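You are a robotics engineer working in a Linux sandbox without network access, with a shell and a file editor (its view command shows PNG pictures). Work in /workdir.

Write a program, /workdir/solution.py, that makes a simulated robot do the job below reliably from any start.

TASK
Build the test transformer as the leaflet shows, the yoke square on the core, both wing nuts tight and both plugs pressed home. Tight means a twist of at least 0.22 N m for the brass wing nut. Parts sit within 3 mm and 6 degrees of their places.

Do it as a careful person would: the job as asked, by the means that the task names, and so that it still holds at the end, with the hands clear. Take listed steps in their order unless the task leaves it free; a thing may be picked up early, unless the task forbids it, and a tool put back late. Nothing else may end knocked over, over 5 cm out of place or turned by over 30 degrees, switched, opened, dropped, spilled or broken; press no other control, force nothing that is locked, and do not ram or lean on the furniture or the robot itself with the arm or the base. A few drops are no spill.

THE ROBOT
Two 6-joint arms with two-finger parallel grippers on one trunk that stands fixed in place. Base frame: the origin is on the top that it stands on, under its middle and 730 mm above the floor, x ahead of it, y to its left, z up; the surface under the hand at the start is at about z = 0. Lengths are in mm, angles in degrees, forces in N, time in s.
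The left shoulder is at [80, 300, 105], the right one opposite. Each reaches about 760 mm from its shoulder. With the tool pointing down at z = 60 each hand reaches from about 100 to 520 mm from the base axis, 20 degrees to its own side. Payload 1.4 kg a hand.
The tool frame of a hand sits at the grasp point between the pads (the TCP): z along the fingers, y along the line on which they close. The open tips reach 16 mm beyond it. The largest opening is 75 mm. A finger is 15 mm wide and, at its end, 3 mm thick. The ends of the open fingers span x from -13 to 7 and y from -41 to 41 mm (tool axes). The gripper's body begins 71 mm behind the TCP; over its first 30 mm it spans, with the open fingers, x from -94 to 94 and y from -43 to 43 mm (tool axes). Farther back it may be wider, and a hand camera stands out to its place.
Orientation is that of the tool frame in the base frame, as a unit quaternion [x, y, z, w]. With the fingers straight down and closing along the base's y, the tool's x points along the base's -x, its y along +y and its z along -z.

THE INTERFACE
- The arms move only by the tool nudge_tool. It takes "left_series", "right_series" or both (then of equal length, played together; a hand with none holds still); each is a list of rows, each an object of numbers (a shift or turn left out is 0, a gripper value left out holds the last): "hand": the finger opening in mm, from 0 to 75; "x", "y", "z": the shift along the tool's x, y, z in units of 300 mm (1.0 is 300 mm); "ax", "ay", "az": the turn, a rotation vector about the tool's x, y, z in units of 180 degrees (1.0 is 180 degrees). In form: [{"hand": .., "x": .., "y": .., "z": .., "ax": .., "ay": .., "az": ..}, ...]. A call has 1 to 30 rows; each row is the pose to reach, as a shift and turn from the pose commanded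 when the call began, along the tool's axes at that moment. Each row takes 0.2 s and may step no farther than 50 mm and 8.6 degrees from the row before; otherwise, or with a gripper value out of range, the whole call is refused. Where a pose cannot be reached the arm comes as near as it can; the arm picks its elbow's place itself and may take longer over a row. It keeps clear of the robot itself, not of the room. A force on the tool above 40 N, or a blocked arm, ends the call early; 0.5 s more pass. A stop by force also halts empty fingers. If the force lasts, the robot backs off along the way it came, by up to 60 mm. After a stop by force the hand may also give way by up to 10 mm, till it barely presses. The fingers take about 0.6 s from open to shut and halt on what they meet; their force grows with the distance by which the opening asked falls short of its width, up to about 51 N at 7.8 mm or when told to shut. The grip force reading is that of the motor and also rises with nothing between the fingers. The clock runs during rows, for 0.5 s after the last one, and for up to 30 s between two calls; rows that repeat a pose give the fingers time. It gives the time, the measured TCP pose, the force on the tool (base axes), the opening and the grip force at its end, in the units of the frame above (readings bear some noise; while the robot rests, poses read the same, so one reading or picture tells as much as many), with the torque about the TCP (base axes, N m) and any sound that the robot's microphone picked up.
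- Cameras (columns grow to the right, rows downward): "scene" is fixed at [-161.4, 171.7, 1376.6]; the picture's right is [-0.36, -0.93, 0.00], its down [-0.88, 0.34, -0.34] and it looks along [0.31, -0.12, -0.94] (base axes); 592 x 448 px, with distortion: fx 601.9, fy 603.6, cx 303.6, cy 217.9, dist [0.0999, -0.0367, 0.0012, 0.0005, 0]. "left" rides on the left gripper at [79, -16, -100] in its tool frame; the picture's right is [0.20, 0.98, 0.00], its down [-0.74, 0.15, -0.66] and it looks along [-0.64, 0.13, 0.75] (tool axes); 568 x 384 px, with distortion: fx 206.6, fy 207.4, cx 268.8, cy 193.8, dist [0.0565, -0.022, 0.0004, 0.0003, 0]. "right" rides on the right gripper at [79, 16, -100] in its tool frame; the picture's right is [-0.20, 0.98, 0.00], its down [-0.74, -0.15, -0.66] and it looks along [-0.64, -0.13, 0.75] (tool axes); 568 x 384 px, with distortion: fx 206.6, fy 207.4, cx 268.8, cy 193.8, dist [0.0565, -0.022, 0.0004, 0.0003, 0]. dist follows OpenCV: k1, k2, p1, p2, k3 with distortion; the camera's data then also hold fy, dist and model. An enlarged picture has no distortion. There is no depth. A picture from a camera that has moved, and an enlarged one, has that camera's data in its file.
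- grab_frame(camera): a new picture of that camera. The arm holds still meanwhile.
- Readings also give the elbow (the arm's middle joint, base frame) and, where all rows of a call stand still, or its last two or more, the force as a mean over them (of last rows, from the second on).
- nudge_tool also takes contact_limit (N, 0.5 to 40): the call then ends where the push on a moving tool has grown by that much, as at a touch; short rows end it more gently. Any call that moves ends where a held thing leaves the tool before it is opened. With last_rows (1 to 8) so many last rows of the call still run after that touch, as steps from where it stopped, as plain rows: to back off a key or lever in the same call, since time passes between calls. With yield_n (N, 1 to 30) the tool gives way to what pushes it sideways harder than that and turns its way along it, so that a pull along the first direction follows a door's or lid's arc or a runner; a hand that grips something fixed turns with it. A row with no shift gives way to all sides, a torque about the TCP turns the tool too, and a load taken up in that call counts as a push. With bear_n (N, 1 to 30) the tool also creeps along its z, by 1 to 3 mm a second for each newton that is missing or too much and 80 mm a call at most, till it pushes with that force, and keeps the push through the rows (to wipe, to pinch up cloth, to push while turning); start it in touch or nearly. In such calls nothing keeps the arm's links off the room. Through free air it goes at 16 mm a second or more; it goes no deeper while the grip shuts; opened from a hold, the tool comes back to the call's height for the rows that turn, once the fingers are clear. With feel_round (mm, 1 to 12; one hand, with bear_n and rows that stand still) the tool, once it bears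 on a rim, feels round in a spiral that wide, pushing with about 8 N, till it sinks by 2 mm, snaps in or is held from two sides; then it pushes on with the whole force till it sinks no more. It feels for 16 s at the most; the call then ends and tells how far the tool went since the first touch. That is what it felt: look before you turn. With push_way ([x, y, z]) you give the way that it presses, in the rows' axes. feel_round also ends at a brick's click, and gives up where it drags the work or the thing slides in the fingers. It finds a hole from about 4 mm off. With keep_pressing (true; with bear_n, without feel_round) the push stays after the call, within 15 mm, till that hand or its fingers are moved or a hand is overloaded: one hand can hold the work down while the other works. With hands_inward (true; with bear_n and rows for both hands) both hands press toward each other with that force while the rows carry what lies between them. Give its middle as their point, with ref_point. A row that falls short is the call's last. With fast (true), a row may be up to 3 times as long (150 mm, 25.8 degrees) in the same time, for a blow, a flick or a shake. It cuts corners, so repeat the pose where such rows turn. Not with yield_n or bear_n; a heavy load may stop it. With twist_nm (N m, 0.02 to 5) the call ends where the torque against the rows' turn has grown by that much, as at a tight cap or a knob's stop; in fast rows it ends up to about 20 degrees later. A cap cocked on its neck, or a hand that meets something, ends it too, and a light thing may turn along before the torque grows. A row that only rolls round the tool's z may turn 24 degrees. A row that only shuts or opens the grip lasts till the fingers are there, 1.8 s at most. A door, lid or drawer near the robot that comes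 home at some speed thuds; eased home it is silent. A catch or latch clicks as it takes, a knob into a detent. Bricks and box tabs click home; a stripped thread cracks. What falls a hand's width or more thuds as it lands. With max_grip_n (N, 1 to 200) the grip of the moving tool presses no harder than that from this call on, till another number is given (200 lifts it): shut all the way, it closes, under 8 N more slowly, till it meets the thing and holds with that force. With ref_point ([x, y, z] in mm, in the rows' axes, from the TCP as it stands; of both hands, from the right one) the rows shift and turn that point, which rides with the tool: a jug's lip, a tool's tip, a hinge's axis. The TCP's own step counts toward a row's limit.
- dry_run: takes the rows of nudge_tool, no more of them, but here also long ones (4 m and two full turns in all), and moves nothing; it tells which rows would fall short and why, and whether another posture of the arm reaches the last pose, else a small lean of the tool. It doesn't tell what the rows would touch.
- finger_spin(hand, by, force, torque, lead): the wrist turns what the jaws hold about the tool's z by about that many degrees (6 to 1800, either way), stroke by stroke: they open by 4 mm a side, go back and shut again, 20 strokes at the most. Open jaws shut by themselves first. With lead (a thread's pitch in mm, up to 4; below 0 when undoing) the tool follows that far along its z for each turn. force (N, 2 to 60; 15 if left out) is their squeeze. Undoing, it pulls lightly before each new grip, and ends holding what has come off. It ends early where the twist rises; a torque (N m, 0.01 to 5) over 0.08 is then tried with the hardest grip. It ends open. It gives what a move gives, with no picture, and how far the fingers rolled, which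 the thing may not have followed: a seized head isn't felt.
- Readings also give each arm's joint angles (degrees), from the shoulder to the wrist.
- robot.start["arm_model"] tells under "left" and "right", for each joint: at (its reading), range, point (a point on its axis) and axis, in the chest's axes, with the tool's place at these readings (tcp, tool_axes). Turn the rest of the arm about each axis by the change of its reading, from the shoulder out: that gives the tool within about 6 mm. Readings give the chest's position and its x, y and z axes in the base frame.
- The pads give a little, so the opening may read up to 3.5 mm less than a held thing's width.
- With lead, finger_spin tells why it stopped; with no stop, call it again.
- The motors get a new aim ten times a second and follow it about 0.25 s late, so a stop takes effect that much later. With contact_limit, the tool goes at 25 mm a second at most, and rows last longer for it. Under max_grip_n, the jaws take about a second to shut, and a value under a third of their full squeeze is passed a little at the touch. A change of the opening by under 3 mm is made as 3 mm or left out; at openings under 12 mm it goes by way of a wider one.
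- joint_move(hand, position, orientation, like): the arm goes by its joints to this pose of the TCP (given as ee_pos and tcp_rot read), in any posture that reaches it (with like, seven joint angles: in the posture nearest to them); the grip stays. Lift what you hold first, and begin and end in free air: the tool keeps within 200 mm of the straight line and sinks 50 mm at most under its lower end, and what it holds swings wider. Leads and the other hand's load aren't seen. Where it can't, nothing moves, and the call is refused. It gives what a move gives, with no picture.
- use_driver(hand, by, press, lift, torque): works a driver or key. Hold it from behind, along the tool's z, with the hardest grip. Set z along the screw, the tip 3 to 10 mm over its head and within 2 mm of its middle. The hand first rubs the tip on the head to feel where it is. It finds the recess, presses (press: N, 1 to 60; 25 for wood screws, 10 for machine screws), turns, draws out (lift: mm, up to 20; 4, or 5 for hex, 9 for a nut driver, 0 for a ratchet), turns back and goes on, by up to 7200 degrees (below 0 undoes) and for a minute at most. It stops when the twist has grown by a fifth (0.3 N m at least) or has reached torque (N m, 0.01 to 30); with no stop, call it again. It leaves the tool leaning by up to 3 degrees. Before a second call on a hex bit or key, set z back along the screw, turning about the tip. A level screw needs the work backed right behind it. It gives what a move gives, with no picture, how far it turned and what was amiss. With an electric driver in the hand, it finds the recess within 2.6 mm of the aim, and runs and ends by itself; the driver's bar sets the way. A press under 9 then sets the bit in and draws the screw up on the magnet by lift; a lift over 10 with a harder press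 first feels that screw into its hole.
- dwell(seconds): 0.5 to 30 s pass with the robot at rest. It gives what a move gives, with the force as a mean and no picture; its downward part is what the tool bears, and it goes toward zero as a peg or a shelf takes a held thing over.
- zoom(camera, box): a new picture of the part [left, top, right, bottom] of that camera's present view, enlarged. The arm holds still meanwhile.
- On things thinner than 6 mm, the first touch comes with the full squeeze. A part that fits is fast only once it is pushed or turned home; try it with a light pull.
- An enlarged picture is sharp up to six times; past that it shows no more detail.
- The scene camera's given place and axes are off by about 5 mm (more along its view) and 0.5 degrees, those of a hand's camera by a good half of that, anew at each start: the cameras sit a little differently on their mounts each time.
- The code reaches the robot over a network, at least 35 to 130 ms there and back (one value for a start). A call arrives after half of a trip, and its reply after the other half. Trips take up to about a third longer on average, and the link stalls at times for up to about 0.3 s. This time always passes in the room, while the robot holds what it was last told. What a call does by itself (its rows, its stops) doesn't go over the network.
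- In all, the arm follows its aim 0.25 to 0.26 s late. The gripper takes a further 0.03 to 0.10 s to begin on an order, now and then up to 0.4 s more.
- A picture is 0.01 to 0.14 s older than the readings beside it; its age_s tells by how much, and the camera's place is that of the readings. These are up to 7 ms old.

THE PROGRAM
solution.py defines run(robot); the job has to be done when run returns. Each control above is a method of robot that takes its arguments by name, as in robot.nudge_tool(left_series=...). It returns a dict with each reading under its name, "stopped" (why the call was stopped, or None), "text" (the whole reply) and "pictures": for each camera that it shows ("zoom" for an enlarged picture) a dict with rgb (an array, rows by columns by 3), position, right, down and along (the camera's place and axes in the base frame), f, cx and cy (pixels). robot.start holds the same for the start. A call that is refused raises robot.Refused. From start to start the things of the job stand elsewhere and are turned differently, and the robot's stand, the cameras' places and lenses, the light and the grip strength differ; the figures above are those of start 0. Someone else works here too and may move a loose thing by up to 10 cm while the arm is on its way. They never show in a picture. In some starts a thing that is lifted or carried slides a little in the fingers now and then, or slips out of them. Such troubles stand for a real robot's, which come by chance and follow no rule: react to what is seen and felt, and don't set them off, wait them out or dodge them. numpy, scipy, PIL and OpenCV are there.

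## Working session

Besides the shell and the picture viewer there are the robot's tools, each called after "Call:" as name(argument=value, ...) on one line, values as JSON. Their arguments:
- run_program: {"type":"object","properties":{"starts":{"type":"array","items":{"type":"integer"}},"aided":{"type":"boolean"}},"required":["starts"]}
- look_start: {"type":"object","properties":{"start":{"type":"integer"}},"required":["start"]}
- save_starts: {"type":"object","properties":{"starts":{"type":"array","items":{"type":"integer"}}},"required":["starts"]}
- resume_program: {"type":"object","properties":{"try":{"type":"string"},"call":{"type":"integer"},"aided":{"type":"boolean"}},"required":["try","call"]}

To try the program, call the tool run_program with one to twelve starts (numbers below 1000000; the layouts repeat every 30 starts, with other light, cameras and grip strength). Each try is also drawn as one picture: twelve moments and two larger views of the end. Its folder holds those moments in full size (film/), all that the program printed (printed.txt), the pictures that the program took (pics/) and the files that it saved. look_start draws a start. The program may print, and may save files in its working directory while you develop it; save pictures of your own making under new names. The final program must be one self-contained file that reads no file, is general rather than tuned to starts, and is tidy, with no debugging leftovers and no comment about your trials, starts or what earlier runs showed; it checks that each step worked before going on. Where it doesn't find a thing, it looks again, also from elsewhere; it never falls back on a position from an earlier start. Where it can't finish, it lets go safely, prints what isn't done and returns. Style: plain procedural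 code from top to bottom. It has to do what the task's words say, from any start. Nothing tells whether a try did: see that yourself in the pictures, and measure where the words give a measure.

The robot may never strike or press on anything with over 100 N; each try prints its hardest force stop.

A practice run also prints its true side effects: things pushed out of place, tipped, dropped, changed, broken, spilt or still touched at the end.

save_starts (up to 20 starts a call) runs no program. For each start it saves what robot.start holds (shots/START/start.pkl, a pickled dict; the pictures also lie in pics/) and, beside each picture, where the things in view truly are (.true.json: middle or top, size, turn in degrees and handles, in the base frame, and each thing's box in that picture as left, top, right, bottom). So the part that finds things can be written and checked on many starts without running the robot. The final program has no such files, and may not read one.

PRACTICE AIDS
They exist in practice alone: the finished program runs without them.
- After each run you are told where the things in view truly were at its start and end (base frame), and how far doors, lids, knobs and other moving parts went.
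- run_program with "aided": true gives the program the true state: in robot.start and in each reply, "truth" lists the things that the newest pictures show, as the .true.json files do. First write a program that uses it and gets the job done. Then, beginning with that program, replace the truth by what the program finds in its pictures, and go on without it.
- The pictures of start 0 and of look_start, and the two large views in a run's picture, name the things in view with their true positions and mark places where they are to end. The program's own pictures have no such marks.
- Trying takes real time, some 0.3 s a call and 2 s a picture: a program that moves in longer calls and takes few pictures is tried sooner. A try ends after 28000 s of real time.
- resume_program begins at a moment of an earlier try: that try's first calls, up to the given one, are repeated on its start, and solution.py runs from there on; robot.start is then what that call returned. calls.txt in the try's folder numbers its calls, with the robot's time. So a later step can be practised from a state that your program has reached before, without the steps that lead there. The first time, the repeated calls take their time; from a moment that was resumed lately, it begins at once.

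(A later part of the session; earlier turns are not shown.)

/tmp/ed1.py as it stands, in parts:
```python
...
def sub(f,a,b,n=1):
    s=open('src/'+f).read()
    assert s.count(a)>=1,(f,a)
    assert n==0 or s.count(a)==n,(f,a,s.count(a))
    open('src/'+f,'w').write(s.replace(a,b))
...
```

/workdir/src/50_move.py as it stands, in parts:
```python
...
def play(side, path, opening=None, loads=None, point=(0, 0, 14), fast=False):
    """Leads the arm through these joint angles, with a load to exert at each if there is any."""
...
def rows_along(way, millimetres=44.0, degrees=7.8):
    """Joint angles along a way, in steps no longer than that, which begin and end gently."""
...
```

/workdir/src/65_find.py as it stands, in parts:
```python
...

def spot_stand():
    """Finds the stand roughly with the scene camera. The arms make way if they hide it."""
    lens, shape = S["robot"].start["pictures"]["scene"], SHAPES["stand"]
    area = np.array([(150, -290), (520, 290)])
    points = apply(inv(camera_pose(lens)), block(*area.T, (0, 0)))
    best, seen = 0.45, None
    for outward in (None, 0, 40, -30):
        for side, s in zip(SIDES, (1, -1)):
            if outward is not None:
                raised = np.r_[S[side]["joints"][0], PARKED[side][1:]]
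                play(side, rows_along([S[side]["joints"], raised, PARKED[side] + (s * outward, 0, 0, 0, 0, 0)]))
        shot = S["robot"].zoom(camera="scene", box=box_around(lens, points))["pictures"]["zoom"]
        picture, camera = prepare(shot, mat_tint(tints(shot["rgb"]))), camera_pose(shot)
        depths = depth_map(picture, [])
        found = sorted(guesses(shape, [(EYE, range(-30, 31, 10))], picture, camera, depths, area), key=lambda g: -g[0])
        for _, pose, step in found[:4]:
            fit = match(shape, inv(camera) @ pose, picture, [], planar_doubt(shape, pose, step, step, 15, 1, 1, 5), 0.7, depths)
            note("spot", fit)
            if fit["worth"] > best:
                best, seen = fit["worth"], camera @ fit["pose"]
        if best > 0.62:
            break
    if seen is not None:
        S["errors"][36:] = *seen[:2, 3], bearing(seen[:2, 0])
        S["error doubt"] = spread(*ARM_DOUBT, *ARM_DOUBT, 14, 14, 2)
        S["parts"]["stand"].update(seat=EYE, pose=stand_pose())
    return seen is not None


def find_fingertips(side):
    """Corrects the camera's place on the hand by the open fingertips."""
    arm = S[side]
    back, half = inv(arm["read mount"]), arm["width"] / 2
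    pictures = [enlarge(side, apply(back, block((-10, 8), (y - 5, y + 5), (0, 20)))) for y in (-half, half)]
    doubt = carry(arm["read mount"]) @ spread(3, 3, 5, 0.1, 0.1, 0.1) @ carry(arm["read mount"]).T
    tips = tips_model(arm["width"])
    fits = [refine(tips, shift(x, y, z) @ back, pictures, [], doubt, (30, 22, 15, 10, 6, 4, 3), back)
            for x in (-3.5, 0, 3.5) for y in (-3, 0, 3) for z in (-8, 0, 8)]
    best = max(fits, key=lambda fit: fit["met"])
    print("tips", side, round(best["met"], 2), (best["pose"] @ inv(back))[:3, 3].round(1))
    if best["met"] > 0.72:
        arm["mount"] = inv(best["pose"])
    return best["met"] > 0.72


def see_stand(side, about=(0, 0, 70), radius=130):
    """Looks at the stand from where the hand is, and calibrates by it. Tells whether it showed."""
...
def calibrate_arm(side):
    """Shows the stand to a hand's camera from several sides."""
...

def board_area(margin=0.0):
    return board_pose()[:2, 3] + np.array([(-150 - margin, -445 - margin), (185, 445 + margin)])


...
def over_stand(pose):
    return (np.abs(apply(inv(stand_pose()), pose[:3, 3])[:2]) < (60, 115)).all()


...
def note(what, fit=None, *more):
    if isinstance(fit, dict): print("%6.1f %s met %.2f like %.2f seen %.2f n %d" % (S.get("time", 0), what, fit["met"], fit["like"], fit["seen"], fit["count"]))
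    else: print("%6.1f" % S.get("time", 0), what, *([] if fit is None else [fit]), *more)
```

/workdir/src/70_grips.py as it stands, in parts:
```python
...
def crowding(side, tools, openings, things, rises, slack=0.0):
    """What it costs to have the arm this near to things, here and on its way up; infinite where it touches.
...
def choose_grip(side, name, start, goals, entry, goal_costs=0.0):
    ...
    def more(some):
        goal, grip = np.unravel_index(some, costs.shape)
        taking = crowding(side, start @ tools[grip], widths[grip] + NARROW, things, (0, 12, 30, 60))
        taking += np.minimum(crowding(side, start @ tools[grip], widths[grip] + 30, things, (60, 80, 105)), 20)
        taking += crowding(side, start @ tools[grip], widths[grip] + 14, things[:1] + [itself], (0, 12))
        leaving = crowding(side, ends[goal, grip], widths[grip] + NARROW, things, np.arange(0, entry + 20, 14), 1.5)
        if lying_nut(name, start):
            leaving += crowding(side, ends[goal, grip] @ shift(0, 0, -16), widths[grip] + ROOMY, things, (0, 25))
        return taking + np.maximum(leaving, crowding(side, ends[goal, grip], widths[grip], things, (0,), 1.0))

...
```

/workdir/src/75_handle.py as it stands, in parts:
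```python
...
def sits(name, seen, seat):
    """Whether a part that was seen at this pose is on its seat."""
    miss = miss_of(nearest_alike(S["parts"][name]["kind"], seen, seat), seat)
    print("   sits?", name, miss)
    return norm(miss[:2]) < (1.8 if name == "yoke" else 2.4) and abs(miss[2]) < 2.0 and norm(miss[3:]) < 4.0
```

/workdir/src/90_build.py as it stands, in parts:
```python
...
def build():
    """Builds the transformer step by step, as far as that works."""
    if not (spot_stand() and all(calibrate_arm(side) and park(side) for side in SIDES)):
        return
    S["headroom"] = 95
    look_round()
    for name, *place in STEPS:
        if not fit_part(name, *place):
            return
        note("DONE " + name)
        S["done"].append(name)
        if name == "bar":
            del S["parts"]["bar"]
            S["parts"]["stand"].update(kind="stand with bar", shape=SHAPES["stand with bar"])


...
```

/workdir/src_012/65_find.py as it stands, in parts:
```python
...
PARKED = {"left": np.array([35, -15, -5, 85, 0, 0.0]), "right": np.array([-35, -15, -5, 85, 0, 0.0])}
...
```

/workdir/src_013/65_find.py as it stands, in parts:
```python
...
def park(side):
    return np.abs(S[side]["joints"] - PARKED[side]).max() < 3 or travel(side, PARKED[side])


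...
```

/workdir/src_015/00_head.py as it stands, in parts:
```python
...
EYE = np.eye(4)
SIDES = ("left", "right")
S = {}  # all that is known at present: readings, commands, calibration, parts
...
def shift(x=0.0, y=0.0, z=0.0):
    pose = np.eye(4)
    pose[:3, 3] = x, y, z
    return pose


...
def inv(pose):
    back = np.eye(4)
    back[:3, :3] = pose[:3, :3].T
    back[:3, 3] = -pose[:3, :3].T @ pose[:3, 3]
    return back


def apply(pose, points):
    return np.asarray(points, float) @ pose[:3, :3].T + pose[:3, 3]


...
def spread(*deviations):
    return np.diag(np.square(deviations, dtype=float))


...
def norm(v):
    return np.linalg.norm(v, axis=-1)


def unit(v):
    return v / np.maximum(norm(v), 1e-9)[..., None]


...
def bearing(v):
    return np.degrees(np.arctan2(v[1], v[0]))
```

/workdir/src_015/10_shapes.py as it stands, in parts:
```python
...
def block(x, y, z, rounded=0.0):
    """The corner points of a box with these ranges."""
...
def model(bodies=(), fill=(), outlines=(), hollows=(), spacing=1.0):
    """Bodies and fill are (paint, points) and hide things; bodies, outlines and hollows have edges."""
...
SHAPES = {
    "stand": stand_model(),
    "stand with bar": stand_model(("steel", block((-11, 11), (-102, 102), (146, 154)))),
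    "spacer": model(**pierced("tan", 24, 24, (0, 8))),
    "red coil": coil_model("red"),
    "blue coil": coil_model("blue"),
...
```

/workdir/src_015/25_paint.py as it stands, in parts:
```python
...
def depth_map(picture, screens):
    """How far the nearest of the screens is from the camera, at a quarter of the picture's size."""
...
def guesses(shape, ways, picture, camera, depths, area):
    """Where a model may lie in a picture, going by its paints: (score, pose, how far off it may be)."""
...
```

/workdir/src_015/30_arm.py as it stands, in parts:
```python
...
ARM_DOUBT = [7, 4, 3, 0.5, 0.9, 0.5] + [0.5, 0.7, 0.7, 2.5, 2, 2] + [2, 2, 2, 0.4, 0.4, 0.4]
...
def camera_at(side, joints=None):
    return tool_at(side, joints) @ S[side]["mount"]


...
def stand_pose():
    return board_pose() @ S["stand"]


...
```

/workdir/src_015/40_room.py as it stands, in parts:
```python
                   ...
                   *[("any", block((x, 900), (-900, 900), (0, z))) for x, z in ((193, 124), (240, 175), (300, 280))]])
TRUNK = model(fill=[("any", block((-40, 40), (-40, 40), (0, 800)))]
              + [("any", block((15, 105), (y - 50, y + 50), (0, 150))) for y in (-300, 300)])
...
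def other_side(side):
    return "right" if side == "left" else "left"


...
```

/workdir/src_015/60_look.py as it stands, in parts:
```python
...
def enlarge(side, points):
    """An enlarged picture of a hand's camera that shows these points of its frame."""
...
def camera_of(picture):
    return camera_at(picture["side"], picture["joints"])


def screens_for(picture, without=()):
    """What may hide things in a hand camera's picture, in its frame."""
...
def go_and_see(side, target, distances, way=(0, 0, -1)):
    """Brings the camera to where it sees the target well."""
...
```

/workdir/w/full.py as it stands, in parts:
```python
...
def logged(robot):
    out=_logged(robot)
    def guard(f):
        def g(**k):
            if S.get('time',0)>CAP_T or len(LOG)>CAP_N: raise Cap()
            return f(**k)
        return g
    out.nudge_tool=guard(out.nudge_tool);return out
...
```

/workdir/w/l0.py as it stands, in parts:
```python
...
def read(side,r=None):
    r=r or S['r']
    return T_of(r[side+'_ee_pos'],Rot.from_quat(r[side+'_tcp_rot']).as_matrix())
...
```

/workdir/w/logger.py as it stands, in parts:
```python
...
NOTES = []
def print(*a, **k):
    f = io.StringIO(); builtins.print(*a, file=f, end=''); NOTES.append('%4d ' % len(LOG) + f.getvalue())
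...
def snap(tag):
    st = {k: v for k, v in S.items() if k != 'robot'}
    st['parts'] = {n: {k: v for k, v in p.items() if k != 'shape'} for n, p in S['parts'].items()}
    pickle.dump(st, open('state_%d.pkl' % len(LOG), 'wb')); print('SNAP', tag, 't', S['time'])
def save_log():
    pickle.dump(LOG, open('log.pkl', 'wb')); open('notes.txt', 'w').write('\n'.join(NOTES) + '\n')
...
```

View /workdir/w/a.png

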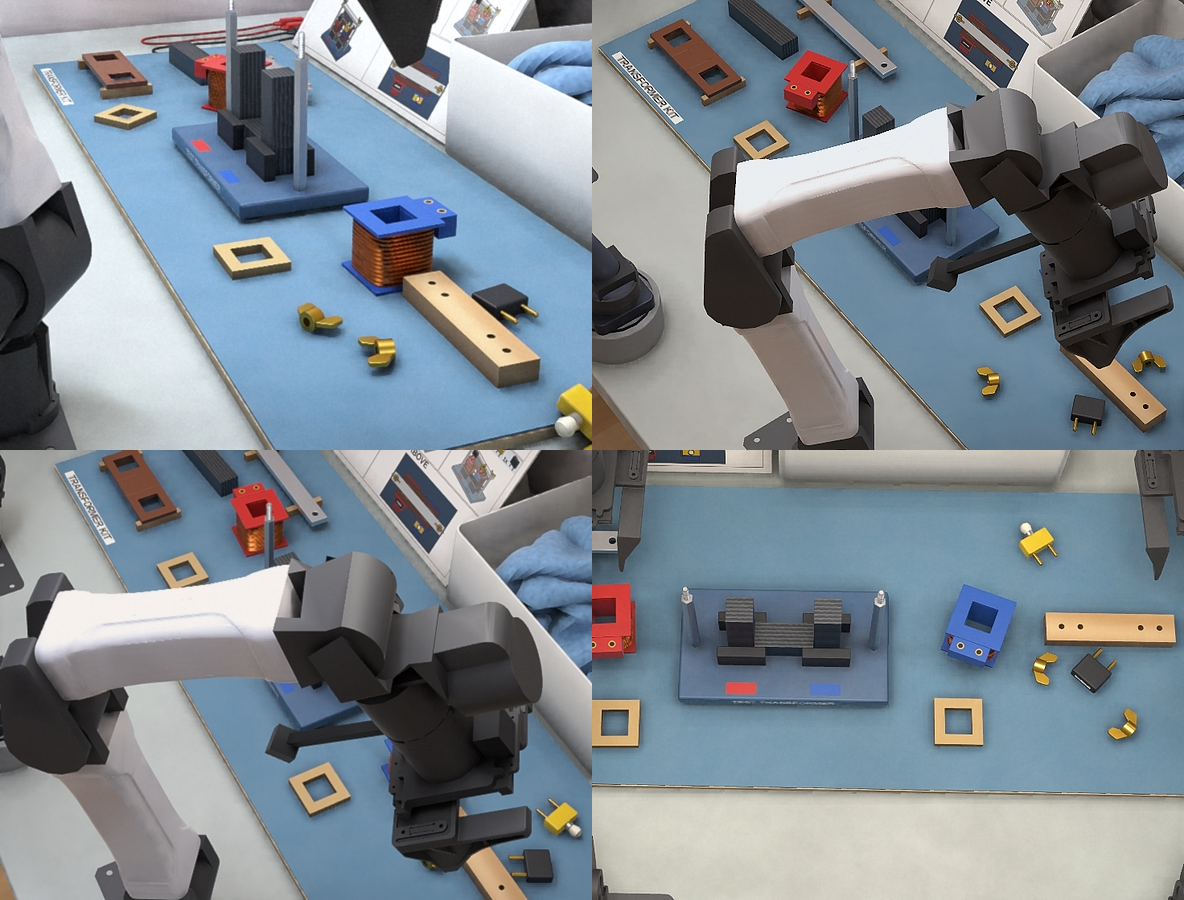

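```bash
cd /workdir && sed -n 1,141p src/30_arm.py; cat w/logger.py; sed -n 1,30p w/rp.py
```

```text
# ---------------------------------------------------------------- the arms' kinematics

SHOULDER = {"left": shift(60, 300, 105), "right": shift(60, -300, 105)}
LINKS = [(shift(), "z"), (shift(20), "y"), (shift(0, 0, 264), "y"), (shift(245, 0, 60), "y"),
         (shift(74), "z"), (shift(35.3), "x")]
FLANGE = shift(131, 0, -44) @ turn("y", 90)
LOWEST, HIGHEST = np.array([-125, -60, -88, -88, -88, -118]), np.array([125, 118, 80, 88, 88, 118])
DOWN = turn("y", 180)


def chain(base, joints):
    """The frames of the six joints and of the tool."""
    frames = [base]
    for (link, axis), angle in zip(LINKS, joints):
        frames.append(frames[-1] @ link @ turn(axis, angle))
    return frames[1:] + [frames[-1] @ FLANGE]


def solve(base, poses):
    """The joint angles for one tool pose or many; NaN where it is out of reach."""
    wrist = inv(base) @ poses @ inv(LINKS[5][0] @ FLANGE)
    x, y, z = wrist[..., 0, 3], wrist[..., 1, 3], wrist[..., 2, 3]
    yaw = np.arctan2(y, x)
    ahead = np.cos(yaw) * wrist[..., 0, 0] + np.sin(yaw) * wrist[..., 1, 0]
    across = [np.cos(yaw) * wrist[..., 1, k] - np.sin(yaw) * wrist[..., 0, k] for k in range(3)]
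    pitch = np.arctan2(-wrist[..., 2, 0], ahead)
    out, up = np.hypot(x, y) - 20 - 74 * np.cos(pitch), z + 74 * np.sin(pitch)
    span = np.hypot(out, up)
    with np.errstate(invalid="ignore"):
        upper = np.arctan2(out, up) - np.arccos((264 ** 2 + span ** 2 - 245 ** 2 - 60 ** 2) / (2 * 264 * span))
    fore = np.arctan2(60, 245) - np.arctan2(up - 264 * np.cos(upper), out - 264 * np.sin(upper))
    return np.degrees(np.stack([yaw, upper, fore - upper, pitch - fore, np.arcsin(np.clip(across[0], -1, 1)),
                                np.arctan2(-across[2], across[1])], -1))


def pointing(heading, tilt=0.0, lean=0.0):
    """A tool that points down, tilted toward this heading, which is away from its camera."""
    return turn("z", heading) @ turn("y", -tilt) @ turn("x", lean) @ DOWN


# ---------------------------------------------------------------- calibration
# The unknowns: for each arm the error of its base (6), its joints (6) and its tool (6),
# and then the x, y and turn of the board, whose origin is where the stand first stood.

FIRST = {"left": 0, "right": 18}
ARM_DOUBT = [7, 4, 3, 0.5, 0.9, 0.5] + [0.5, 0.7, 0.7, 2.5, 2, 2] + [2, 2, 2, 0.4, 0.4, 0.4]
READING_DOUBT = spread(0.5, 0.5, 0.5, 0.15, 0.15, 0.15)


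def true_chain(side, joints):
    error = S["errors"][FIRST[side]:]
    frames = chain(SHOULDER[side] @ from_six(error[:6]), joints + error[6:12])
    return frames[:6] + [frames[6] @ from_six(error[12:18])]


def tool_at(side, joints=None):
    """Where the tool truly is at these readings of the joints, or at the present ones."""
    return true_chain(side, S[side]["joints"] if joints is None else joints)[6]


def camera_at(side, joints=None):
    return tool_at(side, joints) @ S[side]["mount"]


def joints_for(side, poses):
    """The readings at which the tool truly has these poses."""
    error = S["errors"][FIRST[side]:]
    return solve(SHOULDER[side] @ from_six(error[:6]), poses @ inv(from_six(error[12:18]))) - error[6:12]


def limits(side):
    """The readings between which the joints stay off their stops, whatever their true angles are."""
    error = S["errors"][FIRST[side] + 6:FIRST[side] + 12]
    return LOWEST - np.minimum(error - 1, 0), HIGHEST - np.maximum(error + 1, 0)


def leeway(side, joints):
    """The degrees left to the nearest joint limit."""
    low, high = limits(side)
    return np.nan_to_num(np.minimum(joints - low, high - joints).min(-1), nan=-99)


def board_pose():
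    return shift(*S["errors"][36:38]) @ turn("z", S["errors"][38])


def stand_pose():
    return board_pose() @ S["stand"]


def error_slopes(side, joints, pose):
    """How a thing that the camera sees at this pose seems to move, in its own frame, with the unknowns."""
    frames, back, first = true_chain(side, joints), inv(pose), FIRST[side]
    slopes = np.zeros((6, 39))
    slopes[:, first:first + 6] = carry(back @ SHOULDER[side])
    for k, (_, axis) in enumerate(LINKS):
        slopes[:, first + 6 + k] = carry(back @ frames[k])[:, 3 + "xyz".index(axis)]
    slopes[:, first + 12:first + 18] = carry(back @ frames[6])
    return slopes


def reading_doubt(side, joints, pose):
    lever = carry(inv(pose) @ camera_at(side, joints))
    return lever @ READING_DOUBT @ lever.T


def sight_doubt(side, joints, pose):
    """How unsure it is where a thing of the stand's frame shows to the camera."""
    slopes = error_slopes(side, joints, pose)
    slopes[:, 36:] = -carry(inv(pose) @ board_pose())[:, [0, 1, 5]]
    return slopes @ S["error doubt"] @ slopes.T + reading_doubt(side, joints, pose)


def calibrate():
    """Fits the unknowns to all sightings: of the stand, and of things that lie level on the mat."""
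    stiffness, before = np.linalg.inv(spread(*ARM_DOUBT, *ARM_DOUBT, 1e4, 1e4, 30)), board_pose()
    for _ in range(3):
        matrix, pull = stiffness.copy(), -stiffness @ S["errors"]
        for side, joints, seen, doubt, height in S["sightings"]:
            pose = camera_at(side, joints) @ seen
            slopes, doubt = error_slopes(side, joints, pose), doubt + reading_doubt(side, joints, pose)
            if height is None:
                miss, rows = to_six(inv(board_pose()) @ pose), slice(0, 6)
                slopes[[0, 1, 5], [36, 37, 38]] = -1
            else:
                miss, rows = to_six(inv(level(pose, height)) @ pose), slice(2, 5)
            slopes, miss, weight = slopes[rows], miss[rows], np.linalg.inv(doubt[rows, rows])
            weight /= 1 + miss @ weight @ miss / 30 * (len(S["sightings"]) > 8)
            matrix += slopes.T @ weight @ slopes
            pull -= slopes.T @ weight @ miss
        S["error doubt"] = np.linalg.inv(matrix)
        S["errors"] = S["errors"] + S["error doubt"] @ pull
    for part in S["parts"].values():
        if part["pose"] is not None:
            part["pose"] = board_pose() @ inv(before) @ part["pose"]


def level(pose, height):
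    return shift(*pose[:2, 3], height) @ turn("z", bearing(pose[:2, 0]))




# ---- development logging
import pickle, time, types, traceback, builtins, io
LOG = []
NOTES = []
def print(*a, **k):
    f = io.StringIO(); builtins.print(*a, file=f, end=''); NOTES.append('%4d ' % len(LOG) + f.getvalue())
def logged(robot):
    out = types.SimpleNamespace(start=robot.start, Refused=robot.Refused)
    def wrap_(name):
        def f(**k):
            t = time.time(); c = time.process_time()
            r = getattr(robot, name)(**k)
            LOG.append(dict(name=name, args=k, reply={a: b for a, b in r.items() if a != 'pictures'},
                            pics={c: {a: b for a, b in p.items() if a != 'rgb'} for c, p in r.get('pictures', {}).items()},
                            real=time.time() - t, cpu=c, aim={s: S[s].get('aim') for s in SIDES if s in S}))
            if 'heard' in r.get('text', ''): print('HEARD', r['text'][r['text'].index('heard'):][:40].split('\n')[0])
            return r
        return f
    for n in ('nudge_tool', 'zoom', 'grab_frame', 'dwell', 'joint_move', 'dry_run', 'finger_spin'):
        setattr(out, n, wrap_(n))
    return out
def snap(tag):
    st = {k: v for k, v in S.items() if k != 'robot'}
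    st['parts'] = {n: {k: v for k, v in p.items() if k != 'shape'} for n, p in S['parts'].items()}
    pickle.dump(st, open('state_%d.pkl' % len(LOG), 'wb')); print('SNAP', tag, 't', S['time'])
def save_log():
    pickle.dump(LOG, open('log.pkl', 'wb')); open('notes.txt', 'w').write('\n'.join(NOTES) + '\n')
np.set_printoptions(precision=2, suppress=True, linewidth=170)
import sys; sys.path.insert(0,'/workdir/w')
import dev
from dev import *
import types
def state(run,call):
    """the latest snapshot at or before call"""
    ks=sorted(int(f.split('_')[-1][:-4]) for f in glob.glob(f'/workdir/runs/{run}/state_*.pkl'));k=max(x for x in ks if x<=call)
    S.clear();S.update(pickle.load(open(f'/workdir/runs/{run}/state_{k}.pkl','rb')))
    for p in S['parts'].values(): p['shape']=SHAPES[p['kind']]
    S.setdefault('stand',EYE)
    for s in SIDES: S[s].setdefault('adrift',False)
    return k
_L={}
def log(run):
    if run not in _L: _L[run]=pickle.load(open(f'/workdir/runs/{run}/log.pkl','rb'))
    return _L[run]
def shot(run,call):
    L=log(run);Z=[i+1 for i,e in enumerate(L) if e['name']=='zoom'];k=next(k for k,z in enumerate(Z) if z>=call);call=Z[k]
    f=sorted(glob.glob(f'/workdir/runs/{run}/pics/*zoom.png'),key=lambda f:int(f.split('/')[-1].split('_')[0]))[k];s=dict(L[call-1]['pics']['zoom'],rgb=np.array(Image.open(f).convert('RGB')))
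    last=[e['reply'] for e in L[:call] if 'left_ee_pos' in e['reply']]
    if last and 'left' in S: note_readings(last[-1])
    return s,L[call-1]['args']['camera']
def feed(run,call):
    """the next zoom gives this picture"""
    s,side=shot(run,call);S['robot']=types.SimpleNamespace(zoom=lambda **k:dict(pictures=dict(zoom=s)));return s,side
FITS=[]
_match=dev.match
def spy(shape,pose,picture,screens,*a,**k):
    f=_match(shape,pose,picture,screens,*a,**k);FITS.append((shape,f,picture,screens,pose));return f
dev.match=spy
```

```bash
cd /workdir && cat > /tmp/ed22.py <<'EOF'
exec(open('/tmp/ed1.py').read().split('# 1 match')[0])
s=open('src/65_find.py').read()
a=s.index('def spot_stand(');b=s.index('def find_fingertips(')
s=s[:a]+'''def spot_stand(side, y):
    """Looks for the stand from high over the table. Till it shows, all that is as low counts as in the way."""
    stand, area = S["parts"]["stand"], np.array([(150, -330), (520, 330)])
    S.update({"errors": np.r_[np.zeros(36), area.mean(0), 0], "sightings": [],
              "error doubt": spread(*ARM_DOUBT, *ARM_DOUBT, 14, 14, 4)})
    stand.update(shape=ANYWHERE, pose=stand_pose(), seat=EYE)
    if not (park(other_side(side)) and go_and_see(side, (area[:, 0].mean(), y, 40), (400, 360, 320), unit(np.array((5, 0, -9))))):
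        return False
    stand["shape"] = SHAPES["stand"]
    picture = enlarge(side, apply(inv(camera_at(side)), block(*area.T, (0, 0))))
    depths = depth_map(picture, screens_for(picture, ["stand"]))
    ways = [(shift(0, 0, z), range(-30, 31, 10)) for z in (0, -20, 20)]
    found = guesses(stand["shape"], ways, picture, camera_of(picture), depths, area)
    for score, pose, _ in sorted(found, key=lambda guess: -guess[0])[:3]:
        sight = (pose @ shift(0, 0, 40) - camera_of(picture))[:3, 3]
        S["errors"][36:] = *(pose[:3, 3] - sight / sight[2] * pose[2, 3])[:2], bearing(pose[:2, 0])
        stand["pose"] = stand_pose()
        note("spot", score, pose[:3, 3], S["errors"][36:])
        if see_stand(side, (-10, 0, 60), 150):
            return True
    return False


'''+s[b:]
a=s.index('def board_area(')
s=s[:a]+'''def find_stand():
    """Raises the arms, finds the stand, and calibrates both arms by it. Tells whether that worked."""
    for side in SIDES:
        play(side, rows_along([S[side]["joints"], np.r_[S[side]["joints"][0], PARKED[side][1:]], PARKED[side]]))
    return any(spot_stand(side, y) and all(calibrate_arm(arm) and park(arm) for arm in (side, other_side(side)))
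               for side, y in (("left", 0), ("right", 0), ("left", 110), ("right", -110)))


'''+s[a:]
open('src/65_find.py','w').write(s)
sub('90_build.py','if not (spot_stand() and all(calibrate_arm(side) and park(side) for side in SIDES)):','if not find_stand():')
sub('40_room.py','''TRUNK = model(''','''ANYWHERE = model(fill=[("any", block((-130, 190), (-260, 260), (0, 170)))])  # the stand, while its place isn't known
TRUNK = model(''')
# bar
sub('75_handle.py','''    return norm(miss[:2]) < (1.8 if name == "yoke" else 2.4) and abs(miss[2]) < 2.0 and norm(miss[3:]) < 4.0
''','''    aside = {"yoke": 1.8, "bar": 5.0}.get(name, 4.0)  # but for the yoke, the legs or the studs hold it in line
    return norm(miss[:2]) < aside and abs(miss[2]) < 3.0 and norm(miss[3:]) < 4.0
''')
sub('70_grips.py','''        leaving = crowding(''','''        if over_stand(start):
            taking += crowding(side, start @ tools[grip] @ shift(0, 0, 1), widths[grip], things, (0,), 1.0)
        leaving = crowding(''')
EOF
python3 /tmp/ed22.py; cat > w/early.py <<'EOF'
_run=run
def build():
    ok=find_stand();print('FOUND',ok,S['errors'][36:],S['time'])
    S["headroom"]=95
def run(robot):
    try: _run(logged(robot))
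    except Exception: print(traceback.format_exc())
    finally:
        snap('end');save_log()
        builtins.print('\n'.join([l[:90] for l in NOTES if any(k in l for k in('spot','FOUND','Traceback'))][-6:]))
EOF
./mk.sh w/early.py; grep -B14 "WENT WRONG pick" runs/016_start{40,38,39,44,47,51}/notes.txt | cut -d/ -f2- | sed 's/notes.txt//; s/016_start//' | grep -E "PLAN|WRONG|elsewhere|closed|makes up|at part|search|see |held" | cut -c1-130
```

```text
unused: []
twice: ['build', 'run']
2390 solution.py
40/- 191  318.5 PLAN left nut right False tilt 10 > 61 width 11 to [ 278.84 -109.84   15.74]
40/- 194  326.2 search left nut met 0.72 like 0.81 seen 1.00 n 116
40/- 194    elsewhere (np.float64(13.635292469016306), np.float64(41.06226453224105))
40/: 194  326.2 WENT WRONG pick left nut
40/- 270  488.5 PLAN right nut right False tilt 3 > 61 width 11 to [ 278.7  -109.73   15.74]
40/- 274  495.4 search right nut met 0.76 like 0.72 seen 1.00 n 107
40/- 274    elsewhere (np.float64(12.605598897128889), np.float64(37.30179956592111))
40/: 274  495.4 WENT WRONG pick right nut
38/- 232  438.5 PLAN left nut right False tilt 5 > 61 width 11 to [ 264.17 -209.33   15.74]
38/- 235  447.0 search left nut met 0.75 like 0.86 seen 1.00 n 111
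38/- 235    elsewhere (np.float64(13.370446578959836), np.float64(39.03231150033961))
38/: 235  447.0 WENT WRONG pick left nut
39/- 318  602.5 PLAN right nut right False tilt 6 > 61 width 11 to [ 285.86 -211.38   15.74]
39/- 322  611.0 search right nut met 0.91 like 0.88 seen 1.00 n 104
39/- 322    elsewhere (np.float64(10.867061422022932), np.float64(33.97984409374009))
39/: 322  611.0 WENT WRONG pick right nut
44/- 231  448.9 PLAN left nut right False tilt 12 > 60 width 11 to [ 230.08 -127.52   15.74]
44/- 234  457.1 search left nut met 0.83 like 0.90 seen 1.00 n 108
44/- 234    elsewhere (np.float64(16.066588777233456), np.float64(37.338409986604645))
44/: 234  457.1 WENT WRONG pick left nut
47/- 199  346.5 PLAN left nut right False tilt 8 > 61 width 11 to [ 255.21 -243.24   15.74]
47/- 202  356.0 search left nut met 0.78 like 0.64 seen 1.00 n 113
47/- 202    elsewhere (np.float64(12.158086969833393), np.float64(36.59060365253468))
47/: 202  356.0 WENT WRONG pick left nut
51/-  90  168.0 PLAN red coil left False tilt 0 > 0 width 56 to [268.68 127.27  10.  ]
51/-  93  201.2 see red coil met 0.05 like -0.01 seen 1.00 n 435
51/-  94  201.2 search red coil met 0.71 like 0.77 seen 0.72 n 190
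51/-  94    elsewhere (np.float64(71.29206540627814), np.float64(4.936305077613369))
51/:  94  201.2 WENT WRONG pick red coil
51/- 231  496.2 PLAN left nut right False tilt 2 > 61 width 11 to [ 285.22 -261.31   15.74]
51/- 234  504.4 search left nut met 0.98 like 0.90 seen 0.75 n 52
51/- 234    elsewhere (np.float64(56.51614160354278), np.float64(8.9534168999854))
51/: 234  504.4 WENT WRONG pick left nut
51/- 238  516.3 search right nut met 0.83 like 0.87 seen 0.84 n 53
51/- 240  520.0 see right nut met 0.77 like 0.91 seen 0.68 n 111
51/- 241    at part [-0.23  0.2  -0.38  0.3  -0.21  0.05] 0.4
51/- 242    closed right nut 10.1 of 11
51/- 244  525.0 held right nut met 0.82 like 0.61 seen 0.56 n 91
51/- 246  527.3 held right nut met 0.82 like 0.88 seen 0.57 n 89
51/- 251  535.1 PLAN left nut right False tilt 9 > 61 width 11 to [ 285.22 -261.31   15.74]
51/- 253  537.1 search left nut met 0.76 like 0.89 seen 1.00 n 144
51/- 253    elsewhere (np.float64(55.14874921649904), np.float64(7.415760537785083))
51/: 253  537.1 WENT WRONG pick left nut
51/- 332  707.6 search right nut met 0.89 like 0.86 seen 1.00 n 137
51/- 334  711.1 see right nut met 0.66 like 0.90 seen 0.90 n 187
51/- 335    at part [ 0.27 -0.11  1.18 -0.4  -0.   -0.19] -1.2
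51/- 336    closed right nut 10.9 of 11
51/- 338  716.4 held right nut met 0.58 like 0.80 seen 0.54 n 93
51/- 340  720.3 held right nut met 0.74 like 0.54 seen 0.53 n 93
51/- 346  729.9 PLAN right nut right True tilt 20 > 20 width 34 to [ 350.97 -141.23  160.5 ]
51/- 348  734.1 search right nut met 0.91 like 0.88 seen 1.00 n 98
51/- 348    elsewhere (np.float64(37.9348793574181), np.float64(124.12396843013335))
51/: 348  734.1 WENT WRONG pick right nut
```

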